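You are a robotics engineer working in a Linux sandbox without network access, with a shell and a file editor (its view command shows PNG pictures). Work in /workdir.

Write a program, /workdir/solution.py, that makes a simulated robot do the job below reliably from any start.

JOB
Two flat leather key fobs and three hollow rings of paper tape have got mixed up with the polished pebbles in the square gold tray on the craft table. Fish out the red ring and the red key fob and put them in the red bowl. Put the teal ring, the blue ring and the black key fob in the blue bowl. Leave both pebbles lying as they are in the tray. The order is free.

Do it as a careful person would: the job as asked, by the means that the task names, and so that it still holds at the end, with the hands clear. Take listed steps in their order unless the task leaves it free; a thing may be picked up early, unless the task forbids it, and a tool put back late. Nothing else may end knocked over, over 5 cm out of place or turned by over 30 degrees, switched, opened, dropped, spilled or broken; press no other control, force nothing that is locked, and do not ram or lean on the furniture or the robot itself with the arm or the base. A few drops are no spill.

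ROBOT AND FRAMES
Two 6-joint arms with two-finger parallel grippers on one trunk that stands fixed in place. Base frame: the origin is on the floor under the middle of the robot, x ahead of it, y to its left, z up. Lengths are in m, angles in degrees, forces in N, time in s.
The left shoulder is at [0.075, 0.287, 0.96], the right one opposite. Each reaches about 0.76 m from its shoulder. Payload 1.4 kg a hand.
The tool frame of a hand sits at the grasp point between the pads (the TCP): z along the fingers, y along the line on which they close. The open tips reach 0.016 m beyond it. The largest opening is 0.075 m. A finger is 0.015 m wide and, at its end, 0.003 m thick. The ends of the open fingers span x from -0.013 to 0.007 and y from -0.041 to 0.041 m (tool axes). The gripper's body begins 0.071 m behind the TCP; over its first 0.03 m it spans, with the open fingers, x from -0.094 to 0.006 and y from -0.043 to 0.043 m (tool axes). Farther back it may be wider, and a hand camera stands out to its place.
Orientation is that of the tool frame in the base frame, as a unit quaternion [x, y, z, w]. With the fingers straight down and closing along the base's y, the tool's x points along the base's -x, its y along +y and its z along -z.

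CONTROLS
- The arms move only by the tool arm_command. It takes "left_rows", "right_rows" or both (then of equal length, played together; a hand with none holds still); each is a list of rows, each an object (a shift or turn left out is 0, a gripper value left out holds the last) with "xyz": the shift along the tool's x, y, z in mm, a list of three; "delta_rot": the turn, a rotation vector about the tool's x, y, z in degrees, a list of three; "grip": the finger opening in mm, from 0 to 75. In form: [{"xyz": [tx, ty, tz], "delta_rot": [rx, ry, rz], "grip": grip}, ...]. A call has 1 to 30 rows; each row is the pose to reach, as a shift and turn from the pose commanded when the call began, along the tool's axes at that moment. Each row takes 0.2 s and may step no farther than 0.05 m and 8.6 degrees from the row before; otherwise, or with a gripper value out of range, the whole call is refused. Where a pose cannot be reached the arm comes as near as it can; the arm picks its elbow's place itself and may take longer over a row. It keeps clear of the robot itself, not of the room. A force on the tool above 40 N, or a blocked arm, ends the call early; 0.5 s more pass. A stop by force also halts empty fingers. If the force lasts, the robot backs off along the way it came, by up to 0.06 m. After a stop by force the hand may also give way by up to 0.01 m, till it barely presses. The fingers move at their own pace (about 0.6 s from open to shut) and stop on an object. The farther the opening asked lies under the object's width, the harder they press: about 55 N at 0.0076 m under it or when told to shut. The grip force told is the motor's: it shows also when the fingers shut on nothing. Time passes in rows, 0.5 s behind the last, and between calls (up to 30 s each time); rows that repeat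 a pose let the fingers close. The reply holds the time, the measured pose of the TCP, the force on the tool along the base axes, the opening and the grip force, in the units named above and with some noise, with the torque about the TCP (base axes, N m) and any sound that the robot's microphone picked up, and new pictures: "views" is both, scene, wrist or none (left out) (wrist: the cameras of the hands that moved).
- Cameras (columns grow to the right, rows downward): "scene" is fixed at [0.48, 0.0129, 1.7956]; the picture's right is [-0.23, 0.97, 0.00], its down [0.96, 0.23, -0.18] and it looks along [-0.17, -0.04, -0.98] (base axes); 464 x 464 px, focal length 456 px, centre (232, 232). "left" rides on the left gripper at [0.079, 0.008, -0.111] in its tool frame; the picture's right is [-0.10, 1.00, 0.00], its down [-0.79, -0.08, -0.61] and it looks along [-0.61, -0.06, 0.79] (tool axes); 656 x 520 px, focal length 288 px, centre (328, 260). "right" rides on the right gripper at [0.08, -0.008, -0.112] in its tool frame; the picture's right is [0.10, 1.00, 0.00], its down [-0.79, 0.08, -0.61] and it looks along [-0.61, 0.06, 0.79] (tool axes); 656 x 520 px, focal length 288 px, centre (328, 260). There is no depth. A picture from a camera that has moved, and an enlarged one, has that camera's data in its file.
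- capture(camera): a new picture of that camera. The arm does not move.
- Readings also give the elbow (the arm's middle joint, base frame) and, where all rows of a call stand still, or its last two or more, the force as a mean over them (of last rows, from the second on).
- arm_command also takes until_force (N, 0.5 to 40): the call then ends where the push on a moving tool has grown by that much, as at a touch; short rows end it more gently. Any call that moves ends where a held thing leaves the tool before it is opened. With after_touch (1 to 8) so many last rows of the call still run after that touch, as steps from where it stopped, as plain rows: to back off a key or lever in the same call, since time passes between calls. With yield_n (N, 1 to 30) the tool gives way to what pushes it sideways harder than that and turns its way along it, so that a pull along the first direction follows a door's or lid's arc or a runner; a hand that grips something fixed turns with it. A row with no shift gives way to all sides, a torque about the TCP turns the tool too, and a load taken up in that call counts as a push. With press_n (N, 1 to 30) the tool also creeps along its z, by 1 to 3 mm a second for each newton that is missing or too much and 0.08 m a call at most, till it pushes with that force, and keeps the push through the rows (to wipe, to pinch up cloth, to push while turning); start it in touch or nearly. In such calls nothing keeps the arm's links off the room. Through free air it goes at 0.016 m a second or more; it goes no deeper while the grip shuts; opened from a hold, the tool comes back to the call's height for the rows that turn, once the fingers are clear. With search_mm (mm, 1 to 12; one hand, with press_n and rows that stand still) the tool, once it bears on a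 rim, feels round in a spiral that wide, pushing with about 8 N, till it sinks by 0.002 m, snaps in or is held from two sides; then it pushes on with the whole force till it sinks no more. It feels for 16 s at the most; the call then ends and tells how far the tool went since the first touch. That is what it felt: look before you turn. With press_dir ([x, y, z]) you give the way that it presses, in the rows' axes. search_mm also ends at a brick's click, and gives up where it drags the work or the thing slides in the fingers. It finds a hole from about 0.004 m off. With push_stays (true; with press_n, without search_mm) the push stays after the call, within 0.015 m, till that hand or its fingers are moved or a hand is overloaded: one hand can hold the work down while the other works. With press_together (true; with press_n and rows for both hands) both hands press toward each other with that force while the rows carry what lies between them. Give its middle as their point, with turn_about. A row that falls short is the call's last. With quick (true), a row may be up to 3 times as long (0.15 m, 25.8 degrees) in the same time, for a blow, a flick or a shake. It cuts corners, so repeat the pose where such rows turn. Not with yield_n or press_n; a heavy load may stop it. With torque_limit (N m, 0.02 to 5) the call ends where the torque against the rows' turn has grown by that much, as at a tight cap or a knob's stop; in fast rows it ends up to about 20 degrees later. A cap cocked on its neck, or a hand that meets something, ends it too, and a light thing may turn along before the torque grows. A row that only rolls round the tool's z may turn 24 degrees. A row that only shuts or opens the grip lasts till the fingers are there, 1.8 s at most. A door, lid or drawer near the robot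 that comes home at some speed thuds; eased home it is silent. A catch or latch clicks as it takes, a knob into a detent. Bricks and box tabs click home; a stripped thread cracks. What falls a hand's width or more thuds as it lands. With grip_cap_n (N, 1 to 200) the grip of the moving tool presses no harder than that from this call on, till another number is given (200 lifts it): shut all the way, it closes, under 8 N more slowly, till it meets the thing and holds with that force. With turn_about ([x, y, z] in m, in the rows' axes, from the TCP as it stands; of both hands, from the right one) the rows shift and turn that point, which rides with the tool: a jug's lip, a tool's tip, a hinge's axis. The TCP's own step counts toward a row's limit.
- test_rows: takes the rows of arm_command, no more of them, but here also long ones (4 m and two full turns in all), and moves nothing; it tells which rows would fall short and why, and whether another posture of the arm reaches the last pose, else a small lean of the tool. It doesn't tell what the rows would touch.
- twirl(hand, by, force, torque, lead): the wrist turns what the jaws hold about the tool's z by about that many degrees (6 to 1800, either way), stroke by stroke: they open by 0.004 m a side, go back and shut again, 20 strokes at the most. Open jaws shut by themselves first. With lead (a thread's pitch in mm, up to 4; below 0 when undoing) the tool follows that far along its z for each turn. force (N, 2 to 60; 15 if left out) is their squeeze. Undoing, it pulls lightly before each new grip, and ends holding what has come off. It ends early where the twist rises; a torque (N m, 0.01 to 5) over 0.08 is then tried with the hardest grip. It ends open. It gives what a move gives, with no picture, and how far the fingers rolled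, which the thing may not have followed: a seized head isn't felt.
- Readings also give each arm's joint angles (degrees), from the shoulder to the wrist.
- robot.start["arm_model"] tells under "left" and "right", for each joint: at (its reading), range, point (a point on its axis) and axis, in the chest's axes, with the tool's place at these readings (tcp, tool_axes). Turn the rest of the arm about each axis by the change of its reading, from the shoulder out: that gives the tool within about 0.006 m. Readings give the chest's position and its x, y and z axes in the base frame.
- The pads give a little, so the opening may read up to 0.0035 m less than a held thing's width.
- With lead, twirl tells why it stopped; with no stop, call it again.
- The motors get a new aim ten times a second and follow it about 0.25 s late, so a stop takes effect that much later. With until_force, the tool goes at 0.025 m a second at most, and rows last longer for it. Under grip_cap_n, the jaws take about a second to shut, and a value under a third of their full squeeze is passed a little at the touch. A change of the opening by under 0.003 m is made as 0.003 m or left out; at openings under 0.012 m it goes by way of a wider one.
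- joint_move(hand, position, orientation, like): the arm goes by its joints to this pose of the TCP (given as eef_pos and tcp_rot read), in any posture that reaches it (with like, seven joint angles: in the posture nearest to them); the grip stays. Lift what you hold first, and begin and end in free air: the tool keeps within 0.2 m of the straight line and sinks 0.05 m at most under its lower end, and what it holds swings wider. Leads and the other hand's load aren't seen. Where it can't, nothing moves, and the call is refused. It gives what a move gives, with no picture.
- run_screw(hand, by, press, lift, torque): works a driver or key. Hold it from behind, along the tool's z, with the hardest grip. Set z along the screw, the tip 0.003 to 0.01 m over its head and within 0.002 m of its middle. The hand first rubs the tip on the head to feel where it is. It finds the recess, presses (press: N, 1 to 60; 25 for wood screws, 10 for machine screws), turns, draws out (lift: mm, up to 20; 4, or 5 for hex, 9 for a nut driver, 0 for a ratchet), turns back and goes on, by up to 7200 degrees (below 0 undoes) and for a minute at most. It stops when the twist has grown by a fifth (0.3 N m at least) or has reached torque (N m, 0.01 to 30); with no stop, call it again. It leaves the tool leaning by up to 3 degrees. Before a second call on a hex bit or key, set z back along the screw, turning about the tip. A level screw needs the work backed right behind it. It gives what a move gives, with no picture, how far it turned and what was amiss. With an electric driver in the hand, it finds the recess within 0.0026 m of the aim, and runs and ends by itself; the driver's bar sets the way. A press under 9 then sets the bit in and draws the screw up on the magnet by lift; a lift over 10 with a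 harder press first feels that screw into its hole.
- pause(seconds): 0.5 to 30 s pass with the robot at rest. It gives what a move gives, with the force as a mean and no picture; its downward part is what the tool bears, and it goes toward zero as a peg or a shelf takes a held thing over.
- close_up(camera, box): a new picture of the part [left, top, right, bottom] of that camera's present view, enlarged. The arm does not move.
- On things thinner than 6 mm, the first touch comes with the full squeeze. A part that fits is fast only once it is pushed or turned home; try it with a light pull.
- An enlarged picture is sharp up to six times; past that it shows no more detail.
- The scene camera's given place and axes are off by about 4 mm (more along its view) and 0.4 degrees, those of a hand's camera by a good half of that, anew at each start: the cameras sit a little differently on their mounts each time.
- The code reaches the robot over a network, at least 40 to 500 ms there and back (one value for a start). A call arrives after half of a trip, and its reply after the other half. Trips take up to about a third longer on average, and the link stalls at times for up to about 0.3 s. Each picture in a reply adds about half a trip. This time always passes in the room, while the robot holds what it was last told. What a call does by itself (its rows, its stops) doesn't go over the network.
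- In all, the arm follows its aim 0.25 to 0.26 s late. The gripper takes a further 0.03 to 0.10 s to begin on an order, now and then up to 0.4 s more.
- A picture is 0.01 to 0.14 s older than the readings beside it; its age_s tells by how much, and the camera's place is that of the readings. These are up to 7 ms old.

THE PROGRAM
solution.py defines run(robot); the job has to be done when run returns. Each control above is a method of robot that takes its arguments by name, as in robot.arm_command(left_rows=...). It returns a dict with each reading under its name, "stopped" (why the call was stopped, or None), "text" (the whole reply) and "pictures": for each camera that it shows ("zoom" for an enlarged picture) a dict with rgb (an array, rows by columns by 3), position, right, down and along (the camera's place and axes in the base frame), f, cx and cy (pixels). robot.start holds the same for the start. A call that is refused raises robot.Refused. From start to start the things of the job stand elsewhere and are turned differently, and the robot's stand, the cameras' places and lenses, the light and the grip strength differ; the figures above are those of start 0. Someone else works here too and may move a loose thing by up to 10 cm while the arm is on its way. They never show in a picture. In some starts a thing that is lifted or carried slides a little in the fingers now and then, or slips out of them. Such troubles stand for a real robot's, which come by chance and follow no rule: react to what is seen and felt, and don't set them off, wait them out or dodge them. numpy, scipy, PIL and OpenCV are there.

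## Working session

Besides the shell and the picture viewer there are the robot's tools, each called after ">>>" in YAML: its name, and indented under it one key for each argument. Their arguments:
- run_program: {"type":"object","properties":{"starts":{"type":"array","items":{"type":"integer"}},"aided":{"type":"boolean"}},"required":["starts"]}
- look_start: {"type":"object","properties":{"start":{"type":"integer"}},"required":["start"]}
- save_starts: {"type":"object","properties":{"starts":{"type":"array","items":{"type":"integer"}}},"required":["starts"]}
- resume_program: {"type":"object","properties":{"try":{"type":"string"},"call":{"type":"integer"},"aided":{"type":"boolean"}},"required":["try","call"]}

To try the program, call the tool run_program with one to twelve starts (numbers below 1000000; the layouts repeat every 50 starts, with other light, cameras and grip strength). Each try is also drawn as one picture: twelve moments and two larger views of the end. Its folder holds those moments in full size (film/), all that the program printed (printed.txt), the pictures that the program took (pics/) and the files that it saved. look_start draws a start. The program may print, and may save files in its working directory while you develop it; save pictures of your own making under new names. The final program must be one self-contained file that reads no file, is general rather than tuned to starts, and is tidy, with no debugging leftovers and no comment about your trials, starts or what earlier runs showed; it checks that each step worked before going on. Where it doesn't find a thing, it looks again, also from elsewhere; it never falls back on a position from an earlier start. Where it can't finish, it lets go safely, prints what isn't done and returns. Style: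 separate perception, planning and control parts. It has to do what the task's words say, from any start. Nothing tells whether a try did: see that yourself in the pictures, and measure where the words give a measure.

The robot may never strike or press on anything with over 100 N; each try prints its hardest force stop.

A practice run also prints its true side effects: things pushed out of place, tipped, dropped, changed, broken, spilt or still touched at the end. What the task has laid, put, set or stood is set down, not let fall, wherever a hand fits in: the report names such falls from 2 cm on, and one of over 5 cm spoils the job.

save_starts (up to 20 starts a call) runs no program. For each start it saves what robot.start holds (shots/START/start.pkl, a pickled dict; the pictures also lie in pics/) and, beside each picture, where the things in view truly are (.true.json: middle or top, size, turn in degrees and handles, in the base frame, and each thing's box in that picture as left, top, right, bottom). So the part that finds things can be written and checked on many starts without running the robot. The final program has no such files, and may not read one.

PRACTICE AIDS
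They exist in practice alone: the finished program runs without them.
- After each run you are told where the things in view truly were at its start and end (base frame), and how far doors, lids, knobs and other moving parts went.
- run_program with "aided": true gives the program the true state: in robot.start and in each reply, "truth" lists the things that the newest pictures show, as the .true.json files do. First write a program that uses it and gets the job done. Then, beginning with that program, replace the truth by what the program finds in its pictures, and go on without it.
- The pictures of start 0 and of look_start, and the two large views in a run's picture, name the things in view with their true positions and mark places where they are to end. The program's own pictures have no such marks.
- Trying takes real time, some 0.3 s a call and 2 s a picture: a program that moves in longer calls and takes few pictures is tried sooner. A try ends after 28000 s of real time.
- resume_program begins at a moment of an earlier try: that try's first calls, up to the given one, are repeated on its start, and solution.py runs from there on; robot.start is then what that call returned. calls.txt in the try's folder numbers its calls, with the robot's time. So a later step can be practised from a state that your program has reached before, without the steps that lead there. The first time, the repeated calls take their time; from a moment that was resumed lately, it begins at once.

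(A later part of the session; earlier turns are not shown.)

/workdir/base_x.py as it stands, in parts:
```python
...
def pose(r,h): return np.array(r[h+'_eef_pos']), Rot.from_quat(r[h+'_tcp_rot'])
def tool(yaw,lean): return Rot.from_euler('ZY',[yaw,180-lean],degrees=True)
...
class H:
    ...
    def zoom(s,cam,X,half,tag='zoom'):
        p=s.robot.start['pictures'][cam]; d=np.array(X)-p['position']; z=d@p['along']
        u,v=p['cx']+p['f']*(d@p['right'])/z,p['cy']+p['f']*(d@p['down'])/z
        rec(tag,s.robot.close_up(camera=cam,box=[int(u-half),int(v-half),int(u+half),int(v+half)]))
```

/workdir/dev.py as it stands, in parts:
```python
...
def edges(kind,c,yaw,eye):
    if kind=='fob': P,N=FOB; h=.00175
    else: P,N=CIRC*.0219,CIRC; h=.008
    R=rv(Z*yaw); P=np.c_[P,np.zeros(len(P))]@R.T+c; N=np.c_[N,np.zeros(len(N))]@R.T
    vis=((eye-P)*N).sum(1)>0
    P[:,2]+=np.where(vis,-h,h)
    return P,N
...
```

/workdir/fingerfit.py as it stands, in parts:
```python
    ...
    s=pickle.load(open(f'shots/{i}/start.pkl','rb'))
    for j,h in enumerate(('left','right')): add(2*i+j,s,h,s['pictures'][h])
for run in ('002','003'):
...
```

```bash
cd /workdir; mkdir -p src; cat > src/a_head.py <<'EOF'
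"""Sort the tape rings and key fobs out of the gold tray into the red and the blue bowl.

The scene camera surveys the table while the arms are out of its way. Close to a thing, the hand
camera fits the known outlines to its picture, which tells where the hand truly is. Lengths are in
metres, angles in radians unless a name says otherwise.
"""
from dataclasses import dataclass, field, replace

import cv2
import numpy as np
from scipy import ndimage
from scipy.spatial.transform import Rotation

UP = np.array([0.0, 0.0, 1.0])
DEG = np.pi / 180


# ======================================================================================
# Geometry, and the shapes of the things and of the hand
# ======================================================================================

def turn(vector):
    """Rotation matrix (or matrices) of a rotation vector."""
    return Rotation.from_rotvec(vector).as_matrix()


def turn_between(start, end):
    """Rotation vector, in base axes, that takes one orientation to another."""
    return Rotation.from_matrix(end @ np.swapaxes(start, -1, -2)).as_rotvec()


def unit(vector):
    return vector / np.maximum(np.linalg.norm(vector, axis=-1, keepdims=True), 1e-12)


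def heading(angle):
    return np.array([np.cos(angle), np.sin(angle), 0.0])


@dataclass(frozen=True, eq=False)
class Pose:
    p: np.ndarray
    R: np.ndarray

    def __matmul__(self, other):
        return Pose(self.place(other.p), self.R @ other.R)

    def place(self, points):
        return np.asarray(points) @ self.R.T + self.p

    def inverse(self):
        return Pose(-self.p @ self.R, self.R.T)

    def shifted(self, shift):
        return Pose(self.p + shift, self.R)

    def nudged(self, step, pivot=None):
        """Shifted by step[:3] and turned by step[3:] about the pivot, all in base axes."""
        pivot = self.p if pivot is None else pivot
        R = turn(step[3:])
        return Pose(pivot + step[:3] + R @ (self.p - pivot), R @ self.R)

    def step_to(self, other):
        return np.r_[other.p - self.p, turn_between(self.R, other.R)]


def rounded_box(half_x, half_y, radii):
    """Anticlockwise outline of a rectangle with the given corner radii."""
    arcs = []
    for k, (sign, radius) in enumerate(zip(((1, 1), (-1, 1), (-1, -1), (1, -1)), radii)):
        angles = (k + (np.arange(12) + 0.5) / 12) * np.pi / 2
        centre = np.array(sign) * (np.array([half_x, half_y]) - radius)
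        arcs.append(centre + radius * np.c_[np.cos(angles), np.sin(angles)])
    return np.vstack(arcs)


def circle(radius):
    return rounded_box(radius, radius, [radius] * 4)


def at_height(outline, z):
    return np.c_[outline, np.full(len(outline), z)]


@dataclass(frozen=True, eq=False)
class Shape:
    """A convex body between two level outlines, with its origin at half height."""
    name: str
    top: np.ndarray
    foot: np.ndarray
    height: float
    symmetry: float = 0.0  # turn after which it looks the same; 0 for round things
    bore: float = 0.0      # radius of the hole through it or of the floor inside it

    @property
    def corners(self):
        return np.vstack([at_height(self.top, self.height / 2), at_height(self.foot, -self.height / 2)])


FOB_OUTLINE = rounded_box(0.030, 0.020, (0.008, 0.016, 0.016, 0.008))
FOB = Shape("key fob", FOB_OUTLINE, FOB_OUTLINE, 0.0035, symmetry=2 * np.pi)
RING_RADIUS = 0.0218
RING = Shape("ring", circle(RING_RADIUS), circle(RING_RADIUS), 0.016, bore=0.0148)
BOWL_RADIUS = 0.0595
BOWL = Shape("bowl", circle(BOWL_RADIUS), circle(0.049), 0.0405, bore=0.0465)
TRAY_HALF = 0.135
TRAY = Shape("tray", rounded_box(TRAY_HALF, TRAY_HALF, [0.003] * 4), rounded_box(0.128, 0.128, [0.003] * 4),
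             0.045, symmetry=np.pi / 2)
TABLE_Z = 0.80
TRAY_FLOOR_Z = TABLE_Z + 0.004
BOWL_FLOOR_Z = TABLE_Z + 0.004
RIM_Z = TABLE_Z + TRAY.height
PEBBLE_HEIGHT = 0.019
WORK_AREA = np.array([0.48, 0.0])


@dataclass(frozen=True, eq=False)
class Thing:
    shape: Shape
    colour: str
    pose: Pose

    @classmethod
    def lying(cls, shape, colour, xy, floor, yaw=0.0):
        return cls(shape, colour, Pose(np.r_[xy[:2], floor + shape.height / 2], turn(yaw * UP)))

    @property
    def name(self):
        return f"{self.colour} {self.shape.name}"

    @property
    def corners(self):
        return self.pose.place(self.shape.corners)

    def at(self, pose):
        return replace(self, pose=pose)


# A finger in tool axes, level by level from its end: z, least x, greatest x, thickness.
FINGER_LEVELS = np.array([
    (0.016, -0.005, 0.007, 0.003), (0.006, -0.014, 0.007, 0.0045), (-0.004, -0.023, 0.007, 0.0062),
    (-0.014, -0.032, 0.007, 0.009), (-0.024, -0.042, 0.008, 0.012), (-0.035, -0.055, 0.008, 0.017),
    (-0.045, -0.075, 0.010, 0.024), (-0.056, -0.094, 0.010, 0.031)])
# The end of a finger as the hand's camera sees it; y counts from the pad.
FINGER_SILHOUETTE = np.array([(5.7, 6.2, -4.6), (5.9, 2.45, 15.3), (4.95, 0.1, 15.4), (-4.8, 0.0, 15.0),
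                              (-18.7, 0.0, 0.1)]) / 1000
TIP_CORNER = np.array([0.0065, 0.0, 0.016])
CAMERA_CENTRE = np.array([0.085, 0.0, -0.118])
CAMERA_RADIUS = 0.022
FULL_GAP = 0.075


def finger_points(gap, side):
    """Points on the finger at +y (side 1) or -y (side -1), in tool axes."""
    return np.array([(x, side * (gap / 2 + y), z) for z, back, front, thickness in FINGER_LEVELS
                     for x in np.linspace(back, front, 4) for y in (0.0, thickness)])

EOF
cat > src/b_perception.py <<'EOF'

# ======================================================================================
# Perception
# ======================================================================================

FIXED = np.zeros(6)
SURVEYED = np.array([0.0006, 0.0006, 0, 0, 0, 1 * DEG])
SLIDING = np.array([0.02, 0.02, 0, 0, 0, 15 * DEG])


@dataclass(frozen=True, eq=False)
class View:
    """A picture with its camera. `clear` is 1 where the hand does not hide the room."""
    rgb: np.ndarray
    pose: Pose
    focal: float
    centre: np.ndarray
    clear: np.ndarray

    @classmethod
    def of(cls, picture):
        axes = Rotation.from_matrix(np.column_stack([picture[k] for k in ("right", "down", "along")]))
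        rgb = np.asarray(picture["rgb"], np.float32)
        return cls(rgb, Pose(np.array(picture["position"], float), axes.as_matrix()), picture["f"],
                   np.array([picture["cx"], picture["cy"]]) - 0.5, np.ones(rgb.shape[:2], np.float32))

    def at(self, pose):
        return replace(self, pose=pose)

    def project(self, points):
        local = self.pose.inverse().place(points)
        return self.centre + self.focal * local[..., :2] / np.maximum(local[..., 2:], 0.01)

    def on_plane(self, pixels, z):
        """Where the rays through these pixels meet the level plane at height z."""
        flat = (np.asarray(pixels, float) - self.centre) / self.focal
        rays = np.concatenate([flat, np.ones_like(flat[..., :1])], -1) @ self.pose.R.T
        return self.pose.p + rays * (z - self.pose.p[2]) / np.minimum(rays[..., 2:], -0.05)

    def scale(self, point):
        """Pixels per metre at that point."""
        return self.focal / max(self.pose.inverse().place(point)[2], 0.02)

    def covered_by(self, points, grow=0):
        """Mask of the convex hull of these points, grown by so many pixels."""
        return hull_mask(self.project(points), self.clear.shape, grow)

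    def without(self, *bodies, grow=5):
        clear = self.clear.copy()
        for points in bodies:
            clear[self.covered_by(points, grow)] = 0
        return replace(self, clear=clear)


def hull_mask(pixels, size, grow=0):
    mask = np.zeros(size, np.uint8)
    cv2.fillConvexPoly(mask, cv2.convexHull(np.round(np.clip(pixels, -9000, 9000)).astype(np.int32)), 1)
    return grown(mask, grow)


def grown(mask, pixels):
    width = 2 * int(round(pixels)) + 1
    return cv2.dilate(mask.astype(np.uint8), cv2.getStructuringElement(cv2.MORPH_ELLIPSE, (width, width))) > 0


def colour_mask(view, colour):
    r, g, b = cv2.GaussianBlur(view.rgb, (0, 0), 0.7).transpose(2, 0, 1) + 1
    if colour == "red":
        return (r > 1.9 * g) & (r > 1.9 * b)
    if colour == "blue":
        return (b > 1.2 * g) & (b > 1.3 * r)
    if colour == "teal":
        return (g > 1.3 * r) & (b > 1.15 * r) & (b < 1.2 * g)
    if colour == "black":
        most, least = np.maximum(np.maximum(r, g), b), np.minimum(np.minimum(r, g), b)
        return (most < 0.55 * np.quantile(r, 0.75)) & (most < 1.5 * least + 8)
    wood = (r > g) & (g > 1.15 * b)
    return (g / r > np.median((g / r)[wood]) + 0.05) & (g > np.median(g[wood])) & (g > 0.95 * b)


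def contrast_image(view, colour):
    """A picture in which a thing of this colour is darker than the table and the tray's floor."""
    r, g, b = view.rgb.transpose(2, 0, 1)
    return np.ascontiguousarray(b + r - 2 * g if colour == "gold" else np.minimum(r, g))


def stencil(view, thing):
    """Masks of where the thing's colour should be and where it should not, about its middle pixel."""
    middle, scale = view.project(thing.pose.p), view.scale(thing.pose.p)
    outline = view.project(thing.corners) - middle
    half = np.ceil(np.abs(outline).max(0) + 0.008 * scale).astype(int).clip(4, 400)
    size = (2 * half[1] + 1, 2 * half[0] + 1)
    inside = hull_mask(outline + half, size)
    outside = grown(inside, max(0.007 * scale, 3)) & ~grown(inside, max(0.002 * scale, 1))
    shape = thing.shape
    if shape.bore:
        top, foot = (hull_mask(view.project(thing.pose.place(at_height(circle(shape.bore), z))) - middle + half, size)
                     for z in (shape.height / 2, -shape.height / 2))
        inside &= ~(top & foot if shape is RING else foot)
        if shape is RING:
            outside |= ~grown(~(top & foot), 0.001 * scale)
    return inside.astype(np.float32), outside.astype(np.float32)


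def best_match(view, thing, mask, region):
    """Slide the thing over the region of the picture. Gives (score up to 1, the thing where it fits best)."""
    def total(image, kernel):
        return cv2.filter2D(image, -1, kernel, borderType=cv2.BORDER_CONSTANT)

    inside, outside = stencil(view, thing)
    coloured = mask * view.clear
    seen = total(view.clear, inside)
    score = (total(coloured, inside) / np.maximum(seen, 0.7 * inside.sum())
             - total(coloured, outside) / np.maximum(total(view.clear, outside), 1))
    score[~region] = -1
    row, column = np.unravel_index(score.argmax(), score.shape)
    return float(score[row, column]), thing.at(Pose(view.on_plane((column, row), thing.pose.p[2]), thing.pose.R))


def neighbourhood(view, point, radius):
    """The part of the picture that lies within a radius of the point, on its level."""
    return view.covered_by(point + at_height(circle(radius), 0.0))


def silhouette(view, thing):
    """Evenly spread points on the thing's outline as seen, in its own frame, and their outward picture normals."""
    corners = thing.shape.corners
    pixels = view.project(thing.corners)
    order = cv2.convexHull(pixels.astype(np.float32), returnPoints=False).ravel()
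    starts, ends = order, np.roll(order, -1)
    sides = pixels[ends] - pixels[starts]
    lengths = np.linalg.norm(sides, axis=1)
    bounds = np.r_[0, np.cumsum(lengths)]
    along = (np.arange(64) + 0.5) / 64 * bounds[-1]
    side = np.clip(np.searchsorted(bounds, along) - 1, 0, len(order) - 1)
    share = ((along - bounds[side]) / np.maximum(lengths[side], 1e-9))[:, None]
    points = corners[starts[side]] * (1 - share) + corners[ends[side]] * share
    return points, unit(np.c_[sides[side, 1], -sides[side, 0]])


def find_edges(view, image, pixels, normals, reach):
    """Steepest rise of the image along each normal. Gives (offset in pixels, edge found, spot in sight)."""
    steps = np.arange(-reach - 2, reach + 2.1, 0.5)
    spots = (pixels[:, None] + steps[None, :, None] * normals[:, None]).astype(np.float32)
    profile, clear = (cv2.remap(source, spots[..., 0], spots[..., 1], cv2.INTER_LINEAR)
                      for source in (image, view.clear))
    slope = ndimage.gaussian_filter1d(profile, 1.5, axis=1, order=1)
    slope[ndimage.minimum_filter1d(clear, 7, axis=1) < 0.99] = 0
    peak = slope[:, 4:-4].argmax(1) + 4
    before, top, after = (slope[np.arange(len(peak)), peak + k] for k in (-1, 0, 1))
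    in_sight = clear[:, len(steps) // 2] > 0.99
    found = in_sight & (top > 3) & (top >= before) & (top >= after)
    offset = steps[peak] + 0.25 * np.clip((before - after) / np.minimum(before - 2 * top + after, -1e-6), -2, 2)
    return offset, found, in_sight


def normal_gradient(view, points, normals):
    """How many pixels each point travels along its normal per metre of shift in the room."""
    local = view.pose.inverse().place(points)
    depth = np.maximum(local[:, 2:], 0.01)
    inward = -(normals * local[:, :2]).sum(1, keepdims=True) / depth
    return (view.focal / depth * np.c_[normals, inward]) @ view.pose.R.T


def robust_step(jacobian, misfit, state, tolerance):
    """Change of the state, counted in standard deviations of its prior, that best explains the misfit."""
    step = np.zeros(len(state))
    for _ in range(6):
        weights = 2 / (1 + ((misfit - jacobian @ step) / tolerance) ** 2)
        weighted = jacobian.T * weights
        step = np.linalg.solve(weighted @ jacobian + np.eye(len(state)), weighted @ misfit - state)
    return step


@dataclass
class Fit:
    view: View
    things: list
    support: list  # for each thing, the share of its outline in sight that lies on an edge
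    sight: list    # for each thing, the share of its outline that is in sight


def fit_outlines(view, things, freedoms, camera_freedom=FIXED, pivot=None, reaches=(12, 8, 5, 3, 3)):
    """Move the things and the camera, each within its freedom, till the outlines lie on the picture's edges."""
    pivot = view.pose.p if pivot is None else pivot
    images = [contrast_image(view, thing.colour) for thing in things]
    spread = np.concatenate([camera_freedom, *freedoms, [0.3]])
    state = np.zeros(len(spread))
    fit = Fit(view, things, [], [])
    for reach in reaches:
        blocks, misfits, fit.support, fit.sight = [], [], [], []
        for k, (thing, image) in enumerate(zip(fit.things, images)):
            points, normals = silhouette(fit.view, thing)
            points = thing.pose.place(points)
            offset, found, in_sight = find_edges(fit.view, image, fit.view.project(points), normals, reach)
            offset -= state[-1] * spread[-1]
            gradient = normal_gradient(fit.view, points, normals)
            block = np.zeros((len(points), len(spread)))
            block[:, :6] = -np.c_[gradient, np.cross(points - pivot, gradient)]
            block[:, 6 * k + 6:6 * k + 12] = np.c_[gradient, np.cross(points - thing.pose.p, gradient)]
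            block[:, -1] = 1
            blocks.append(block[found] * spread)
            misfits.append(offset[found])
            fit.support.append((found & (np.abs(offset) < 1.5)).sum() / max(in_sight.sum(), 1))
            fit.sight.append(in_sight.mean())
        state += robust_step(np.vstack(blocks), np.concatenate(misfits), state, max(0.5, reach / 5))
        steps = (state * spread)[:-1].reshape(-1, 6)
        fit.view = view.at(view.pose.nudged(steps[0], pivot))
        fit.things = [thing.at(thing.pose.nudged(step)) for thing, step in zip(things, steps[1:])]
    return fit


def find(view, guess, radius, mask=None):
    """Search for a thing lying level within a radius of the guess. Gives (score, thing)."""
    mask = colour_mask(view, guess.colour) if mask is None else mask
    region = neighbourhood(view, guess.pose.p, radius)
    yaws = np.arange(0, guess.shape.symmetry + 0.01, 15 * DEG)
    turned = (guess.at(Pose(guess.pose.p, turn(yaw * UP))) for yaw in yaws[yaws < np.pi])
    _, thing = max((best_match(view, option, mask, region) for option in turned), key=lambda match: match[0])
    _, thing = best_match(view, thing, mask, region & neighbourhood(view, thing.pose.p, 0.02))
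    reach = max(4, round(0.006 * view.scale(thing.pose.p)))
    flips = (0, np.pi) if thing.shape is FOB else (0,)
    fits = [fit_outlines(view, [thing.at(thing.pose.nudged(np.r_[0, 0, 0, flip * UP]))], [SLIDING],
                         reaches=(reach, reach, 4, 3, 3)) for flip in flips]
    fit = max(fits, key=lambda option: option.support[0])
    thing = fit.things[0]
    score, _ = best_match(view, thing, mask, neighbourhood(view, thing.pose.p, 0.002))
    return min(score, fit.support[0]), thing


def find_pebbles(view, tray, known):
    """Outlines of whatever lies in the tray that is neither golden nor one of the known things."""
    r, g, b = cv2.GaussianBlur(view.rgb, (0, 0), 1.0).transpose(2, 0, 1)
    scale = view.scale(tray.pose.p)
    floor = view.covered_by(tray.pose.place(at_height(0.94 * TRAY.foot, TRAY_FLOOR_Z - tray.pose.p[2])))
    mask = floor & (g < 0.8 * np.quantile(g[floor], 0.6)) & (b > 0.62 * r)
    for thing in known:
        mask &= ~view.covered_by(thing.corners, 0.002 * scale)
    labels, count = ndimage.label(grown(mask, 0.003 * scale))
    pebbles = []
    for label in range(1, count + 1):
        rows, columns = np.nonzero(mask & (labels == label))
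        if len(rows) > 1e-4 * scale ** 2:
            pebbles.append(convex_outline(view.on_plane(np.c_[columns, rows], TRAY_FLOOR_Z + PEBBLE_HEIGHT / 2)))
    return pebbles


def convex_outline(points):
    return cv2.convexHull(np.ascontiguousarray(points[:, :2], np.float32))[:, 0].astype(float)


def calibrate_mount(view, gap):
    """Pose of a hand's camera in the tool frame, from the fingertips in its picture; None if they are unclear."""
    points, tangents = [], []
    for side in (1, -1):
        line = (FINGER_SILHOUETTE + (0, gap / 2, 0)) * (1, side, 1)
        for start, end, count in zip(line, line[1:], (8, 3, 5, 8)):
            points += [start + (end - start) * k / (count + 1) for k in range(1, count + 1)]
            tangents += [side * unit(start - end)] * count
    points, tangents = np.array(points), np.array(tangents)
    image, spread, state, shifted = contrast_image(view, "black"), 0.004, np.zeros(3), view
    for reach in (14, 10, 6, 3, 3):
        pixels = shifted.project(points)
        along = shifted.project(points + 1e-4 * tangents) - pixels
        normals = unit(np.c_[along[:, 1], -along[:, 0]])
        offset, found, _ = find_edges(shifted, image, pixels, normals, reach)
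        jacobian = -spread * normal_gradient(shifted, points, normals)
        state += robust_step(jacobian[found], offset[found], state, max(0.5, reach / 4))
        shifted = view.at(view.pose.shifted(spread * state))
    return shifted.pose if np.mean(found & (np.abs(offset) < 0.8)) > 0.75 else None


def locate_hand(view, tool, things, freedom, radius):
    """The tool's true pose, from surveyed things in its camera's picture. The first thing has to be seen.

    Gives (tool pose, things as fitted, names of those that are not where they should be), or None.
    """
    score, match = best_match(view, things[0], colour_mask(view, things[0].colour),
                              neighbourhood(view, things[0].pose.p, radius))
    if score < 0.35:
        return None
    shift = things[0].pose.p - match.pose.p
    fit = fit_outlines(view.at(view.pose.shifted(shift)), things, [SURVEYED] * len(things), freedom,
                       tool.p + shift, reaches=(16, 12, 8, 5, 3, 3))
    if fit.support[0] < 0.55:
        return None
    missing = [thing.name for thing, support, sight in zip(things, fit.support, fit.sight)
               if support < 0.3 and sight > 0.7]
    return fit.view.pose @ view.pose.inverse() @ tool, fit, missing


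@dataclass
class Scene:
    tray: Thing = None
    bowls: dict = field(default_factory=dict)    # by colour
    items: dict = field(default_factory=dict)    # by name
    pebbles: list = field(default_factory=list)  # outlines


class Surveyor:
    """Finds the tray, the bowls and the things with the scene camera."""

    def __init__(self, robot):
        self.robot = robot
        self.overview = None

    def close_up(self, point, half_width):
        size = np.array(self.overview.clear.shape[::-1])
        half = min(half_width * self.overview.scale(point), size.min() / 2)
        middle = np.clip(self.overview.project(point), half, size - half)
        box = [int(edge) for edge in np.r_[middle - half, middle + half]]
        return View.of(self.robot.close_up(camera="scene", box=box)["pictures"]["zoom"])

    def survey(self, wanted):
        self.overview = View.of(self.robot.capture(camera="scene")["pictures"]["scene"])
        scene = Scene()
        for colour in ("red", "blue"):
            score, bowl = find(self.overview, Thing.lying(BOWL, colour, WORK_AREA, TABLE_Z), 0.55)
            print(f"  {bowl.name} {score:.2f} {bowl.pose.p.round(4)}")
            if score > 0.4:
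                scene.bowls[colour] = bowl
        _, tray = find(self.overview, Thing.lying(TRAY, "gold", WORK_AREA, TABLE_Z), 0.3)
        view = self.close_up(tray.pose.p, 0.19)
        fit = fit_outlines(view, [tray], [SLIDING], reaches=(8, 5, 3, 3))
        scene.tray = tray = fit.things[0]
        print(f"  tray {fit.support[0]:.2f} {tray.pose.p.round(4)} {turn_between(np.eye(3), tray.pose.R)[2] / DEG:.1f}")
        for shape, colour in wanted:
            score, item = find(view, Thing.lying(shape, colour, tray.pose.p, TRAY_FLOOR_Z), 0.15)
            print(f"  {item.name} {score:.2f} {item.pose.p.round(4)}")
            if score > 0.6:
                scene.items[item.name] = item
        scene.pebbles = find_pebbles(view, tray, scene.items.values())
        print("  pebbles", [p.mean(0).round(3) for p in scene.pebbles])
        return scene

EOF
cat src/a_head.py src/b_perception.py > core.py
cat > t3.py <<'EOF'
import pickle,json,time
from core import *
np.set_printoptions(suppress=True,linewidth=200,precision=2)
for i in range(20):
    s=pickle.load(open(f'shots/{i}/start.pkl','rb')); tr=json.load(open(f'shots/{i}/pics/000_scene.true.json'))['things']
    v=View.of(s['pictures']['scene']); t0=time.time(); o=''
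    tray=[t for t in tr if 'tray' in t['name']][0]
    sc,T=find(v,Thing.lying(TRAY,'gold',WORK_AREA,TABLE_Z),.3); o+=f'tray {sc:.2f} {(T.pose.p-tray["centre"])[:2]*1e3} {turn_between(np.eye(3),T.pose.R)[2]/DEG:.1f} '
    for c,k in (('red',1),('blue',3)):
        sc,b=find(v,Thing.lying(BOWL,c,WORK_AREA,TABLE_Z),.55); o+=f'| {c} {sc:.2f} {(b.pose.p-tr[k]["centre"])[:2]*1e3} '
    for sh,c,k in ((RING,'red',0),(RING,'teal',2),(RING,'blue',4),(FOB,'black',5),(FOB,'red',6)):
        sc,b=find(v,Thing.lying(sh,c,T.pose.p,TRAY_FLOOR_Z),.15); o+=f'| {sc:.2f} {((b.pose.p-tr[k]["centre"])[:2]*1e3).round(0)} '
    print(i,o,'%.1fs'%(time.time()-t0))
EOF
python3 t3.py
```

```text
0 tray 0.82 [-4.53 -4.34] 0.1 | red 0.73 [-4.9  -4.46] | blue 0.86 [-5.64 -3.84] | 0.41 [-5. -4.] | 0.04 [-5. -4.] | 0.13 [-5. -4.] | 0.54 [-5. -4.] | 0.71 [-5. -4.]  2.1s
1 tray 0.78 [ 3.99 -9.82] 0.3 | red 0.86 [  4.49 -10.29] | blue 0.83 [  0.98 -11.08] | 0.46 [ 4. -9.] | 0.50 [  3. -10.] | 0.56 [  4. -10.] | 0.70 [  3. -10.] | 0.73 [  4. -10.]  2.1s
2 tray 0.60 [-3.7   6.55] 0.3 | red 0.84 [-2.95  8.51] | blue 0.95 [-4.49  6.96] | 0.47 [-4.  8.] | 0.53 [-4.  8.] | 0.56 [-4.  7.] | 0.71 [-4.  7.] | 0.69 [-4.  7.]  2.0s
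3 tray 0.77 [7.44 0.26] 0.0 | red 0.67 [ 7.27 -1.02] | blue 0.89 [6.34 2.56] | 0.58 [7. 1.] | 0.58 [7. 1.] | 0.50 [7. 1.] | 0.80 [7. 1.] | 0.76 [7. 0.]  2.0s
4 tray 0.82 [-5.79 -2.79] 0.0 | red 0.88 [-6.3  -1.45] | blue 0.86 [-6.59 -1.97] | 0.44 [-6. -2.] | 0.32 [-6. -2.] | 0.12 [-6. -2.] | 0.67 [-6. -2.] | 0.74 [-6. -2.]  2.1s
5 tray 0.72 [ -4.93 -11.55] 0.0 | red 0.73 [ -4.88 -10.65] | blue 0.81 [ -5.12 -13.85] | 0.42 [ -5. -11.] | 0.40 [ -5. -11.] | 0.14 [ -5. -11.] | 0.70 [ -5. -12.] | 0.74 [ -5. -11.]  2.0s
6 tray 0.82 [ 6.35 -2.86] 0.0 | red 0.88 [ 5.79 -2.51] | blue 0.92 [ 5.59 -0.54] | 0.48 [ 6. -2.] | 0.53 [ 6. -2.] | 0.43 [ 6. -2.] | 0.76 [ 6. -2.] | 0.76 [ 6. -2.]  2.1s
7 tray 0.74 [ 0.88 -2.73] 0.4 | red 0.81 [ 1.32 -3.87] | blue 0.90 [-0.54  0.84] | 0.67 [ 1. -2.] | 0.56 [ 0. -2.] | 0.51 [-0. -3.] | 0.72 [ 0. -2.] | 0.79 [ 1. -3.]  2.0s
8 tray 0.72 [5.5  1.23] -0.0 | red 0.19 [337.04 669.37] | blue 0.37 [-18.66 -11.59] | 0.56 [ 2. -0.] | 0.49 [2. 0.] | 0.54 [ 2. -0.] | 0.70 [ 2. -0.] | 0.71 [ 2. -0.]  2.0s
9 tray 0.62 [-5.83 -5.9 ] -0.1 | red 0.86 [-4.22 -7.93] | blue 0.92 [-6.94 -5.48] | 0.12 [-76. -14.] | 0.46 [-6. -7.] | 0.44 [-6. -7.] | 0.78 [-6. -7.] | 0.69 [-6. -7.]  1.7s
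10 tray 0.75 [6.52 3.69] 0.2 | red 0.66 [9.09 3.86] | blue 0.55 [6.07 5.04] | 0.61 [7. 4.] | 0.54 [6. 4.] | 0.48 [6. 4.] | 0.68 [6. 4.] | 0.77 [7. 4.]  1.9s
11 tray 0.82 [7.24 4.03] -0.2 | red 0.83 [6.76 8.72] | blue 0.84 [8.13 1.94] | 0.48 [7. 5.] | 0.27 [7. 4.] | 0.01 [8. 5.] | 0.61 [8. 4.] | 0.71 [8. 5.]  2.1s
12 tray 0.78 [-5.11 -1.83] -0.5 | red 0.85 [-7.39 -5.03] | blue 0.78 [-5.26  2.69] | 0.48 [-5. -2.] | 0.62 [-4. -1.] | 0.59 [-6. -1.] | 0.73 [-5. -0.] | 0.74 [-6. -2.]  2.1s
13 tray 0.79 [-1.33 11.55] -0.3 | red 0.30 [-17.75  86.51] | blue 0.88 [-0.79 10.56] | 0.25 [-2. 12.] | 0.03 [-14. -23.] | 0.01 [-1. 12.] | 0.54 [-2. 11.] | 0.65 [-2. 12.]  2.0s
14 tray 0.79 [-9.05  1.55] -0.0 | red 0.87 [-10.06   0.54] | blue 0.92 [-9.15  3.94] | 0.55 [-9.  2.] | 0.53 [-9.  2.] | 0.41 [-10.   2.] | 0.74 [-9.  2.] | 0.76 [-9.  2.]  2.1s
15 tray 0.76 [-2.17 -4.93] 0.0 | red 0.62 [-2.93 -3.96] | blue 0.86 [-1.94 -5.88] | 0.54 [-2. -4.] | 0.49 [-2. -5.] | 0.43 [-2. -4.] | 0.73 [-2. -5.] | 0.74 [-2. -4.]  2.1s
16 tray 0.75 [-7.42  4.04] -0.7 | red 0.75 [-9.4   4.31] | blue 0.92 [-3.86  3.72] | 0.41 [-8.  4.] | 0.48 [-7.  4.] | 0.48 [-7.  5.] | 0.72 [-6.  4.] | 0.68 [-8.  4.]  2.0s
17 tray 0.82 [-1.3  -6.11] 0.1 | red 0.83 [-1.86 -5.43] | blue 0.86 [-2.88 -4.7 ] | 0.60 [-1. -6.] | 0.68 [-1. -6.] | 0.60 [-2. -6.] | 0.80 [-2. -6.] | 0.75 [-1. -6.]  2.2s
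18 tray 0.80 [-5.72 -1.61] -0.1 | red 0.62 [-6.73 -1.57] | blue 0.89 [-5.58 -1.03] | 0.50 [-6. -2.] | 0.66 [-6. -1.] | 0.54 [-6. -2.] | 0.74 [-6. -2.] | 0.71 [-6. -2.]  2.1s
19 tray 0.78 [ 8.08 -6.37] -0.0 | red 0.29 [ 6.3  -9.68] | blue 0.77 [ 9.74 -1.99] | 0.71 [ 8. -7.] | 0.64 [ 9. -5.] | 0.60 [ 7. -6.] | 0.80 [ 8. -6.] | 0.83 [ 8. -7.]  2.1s
```

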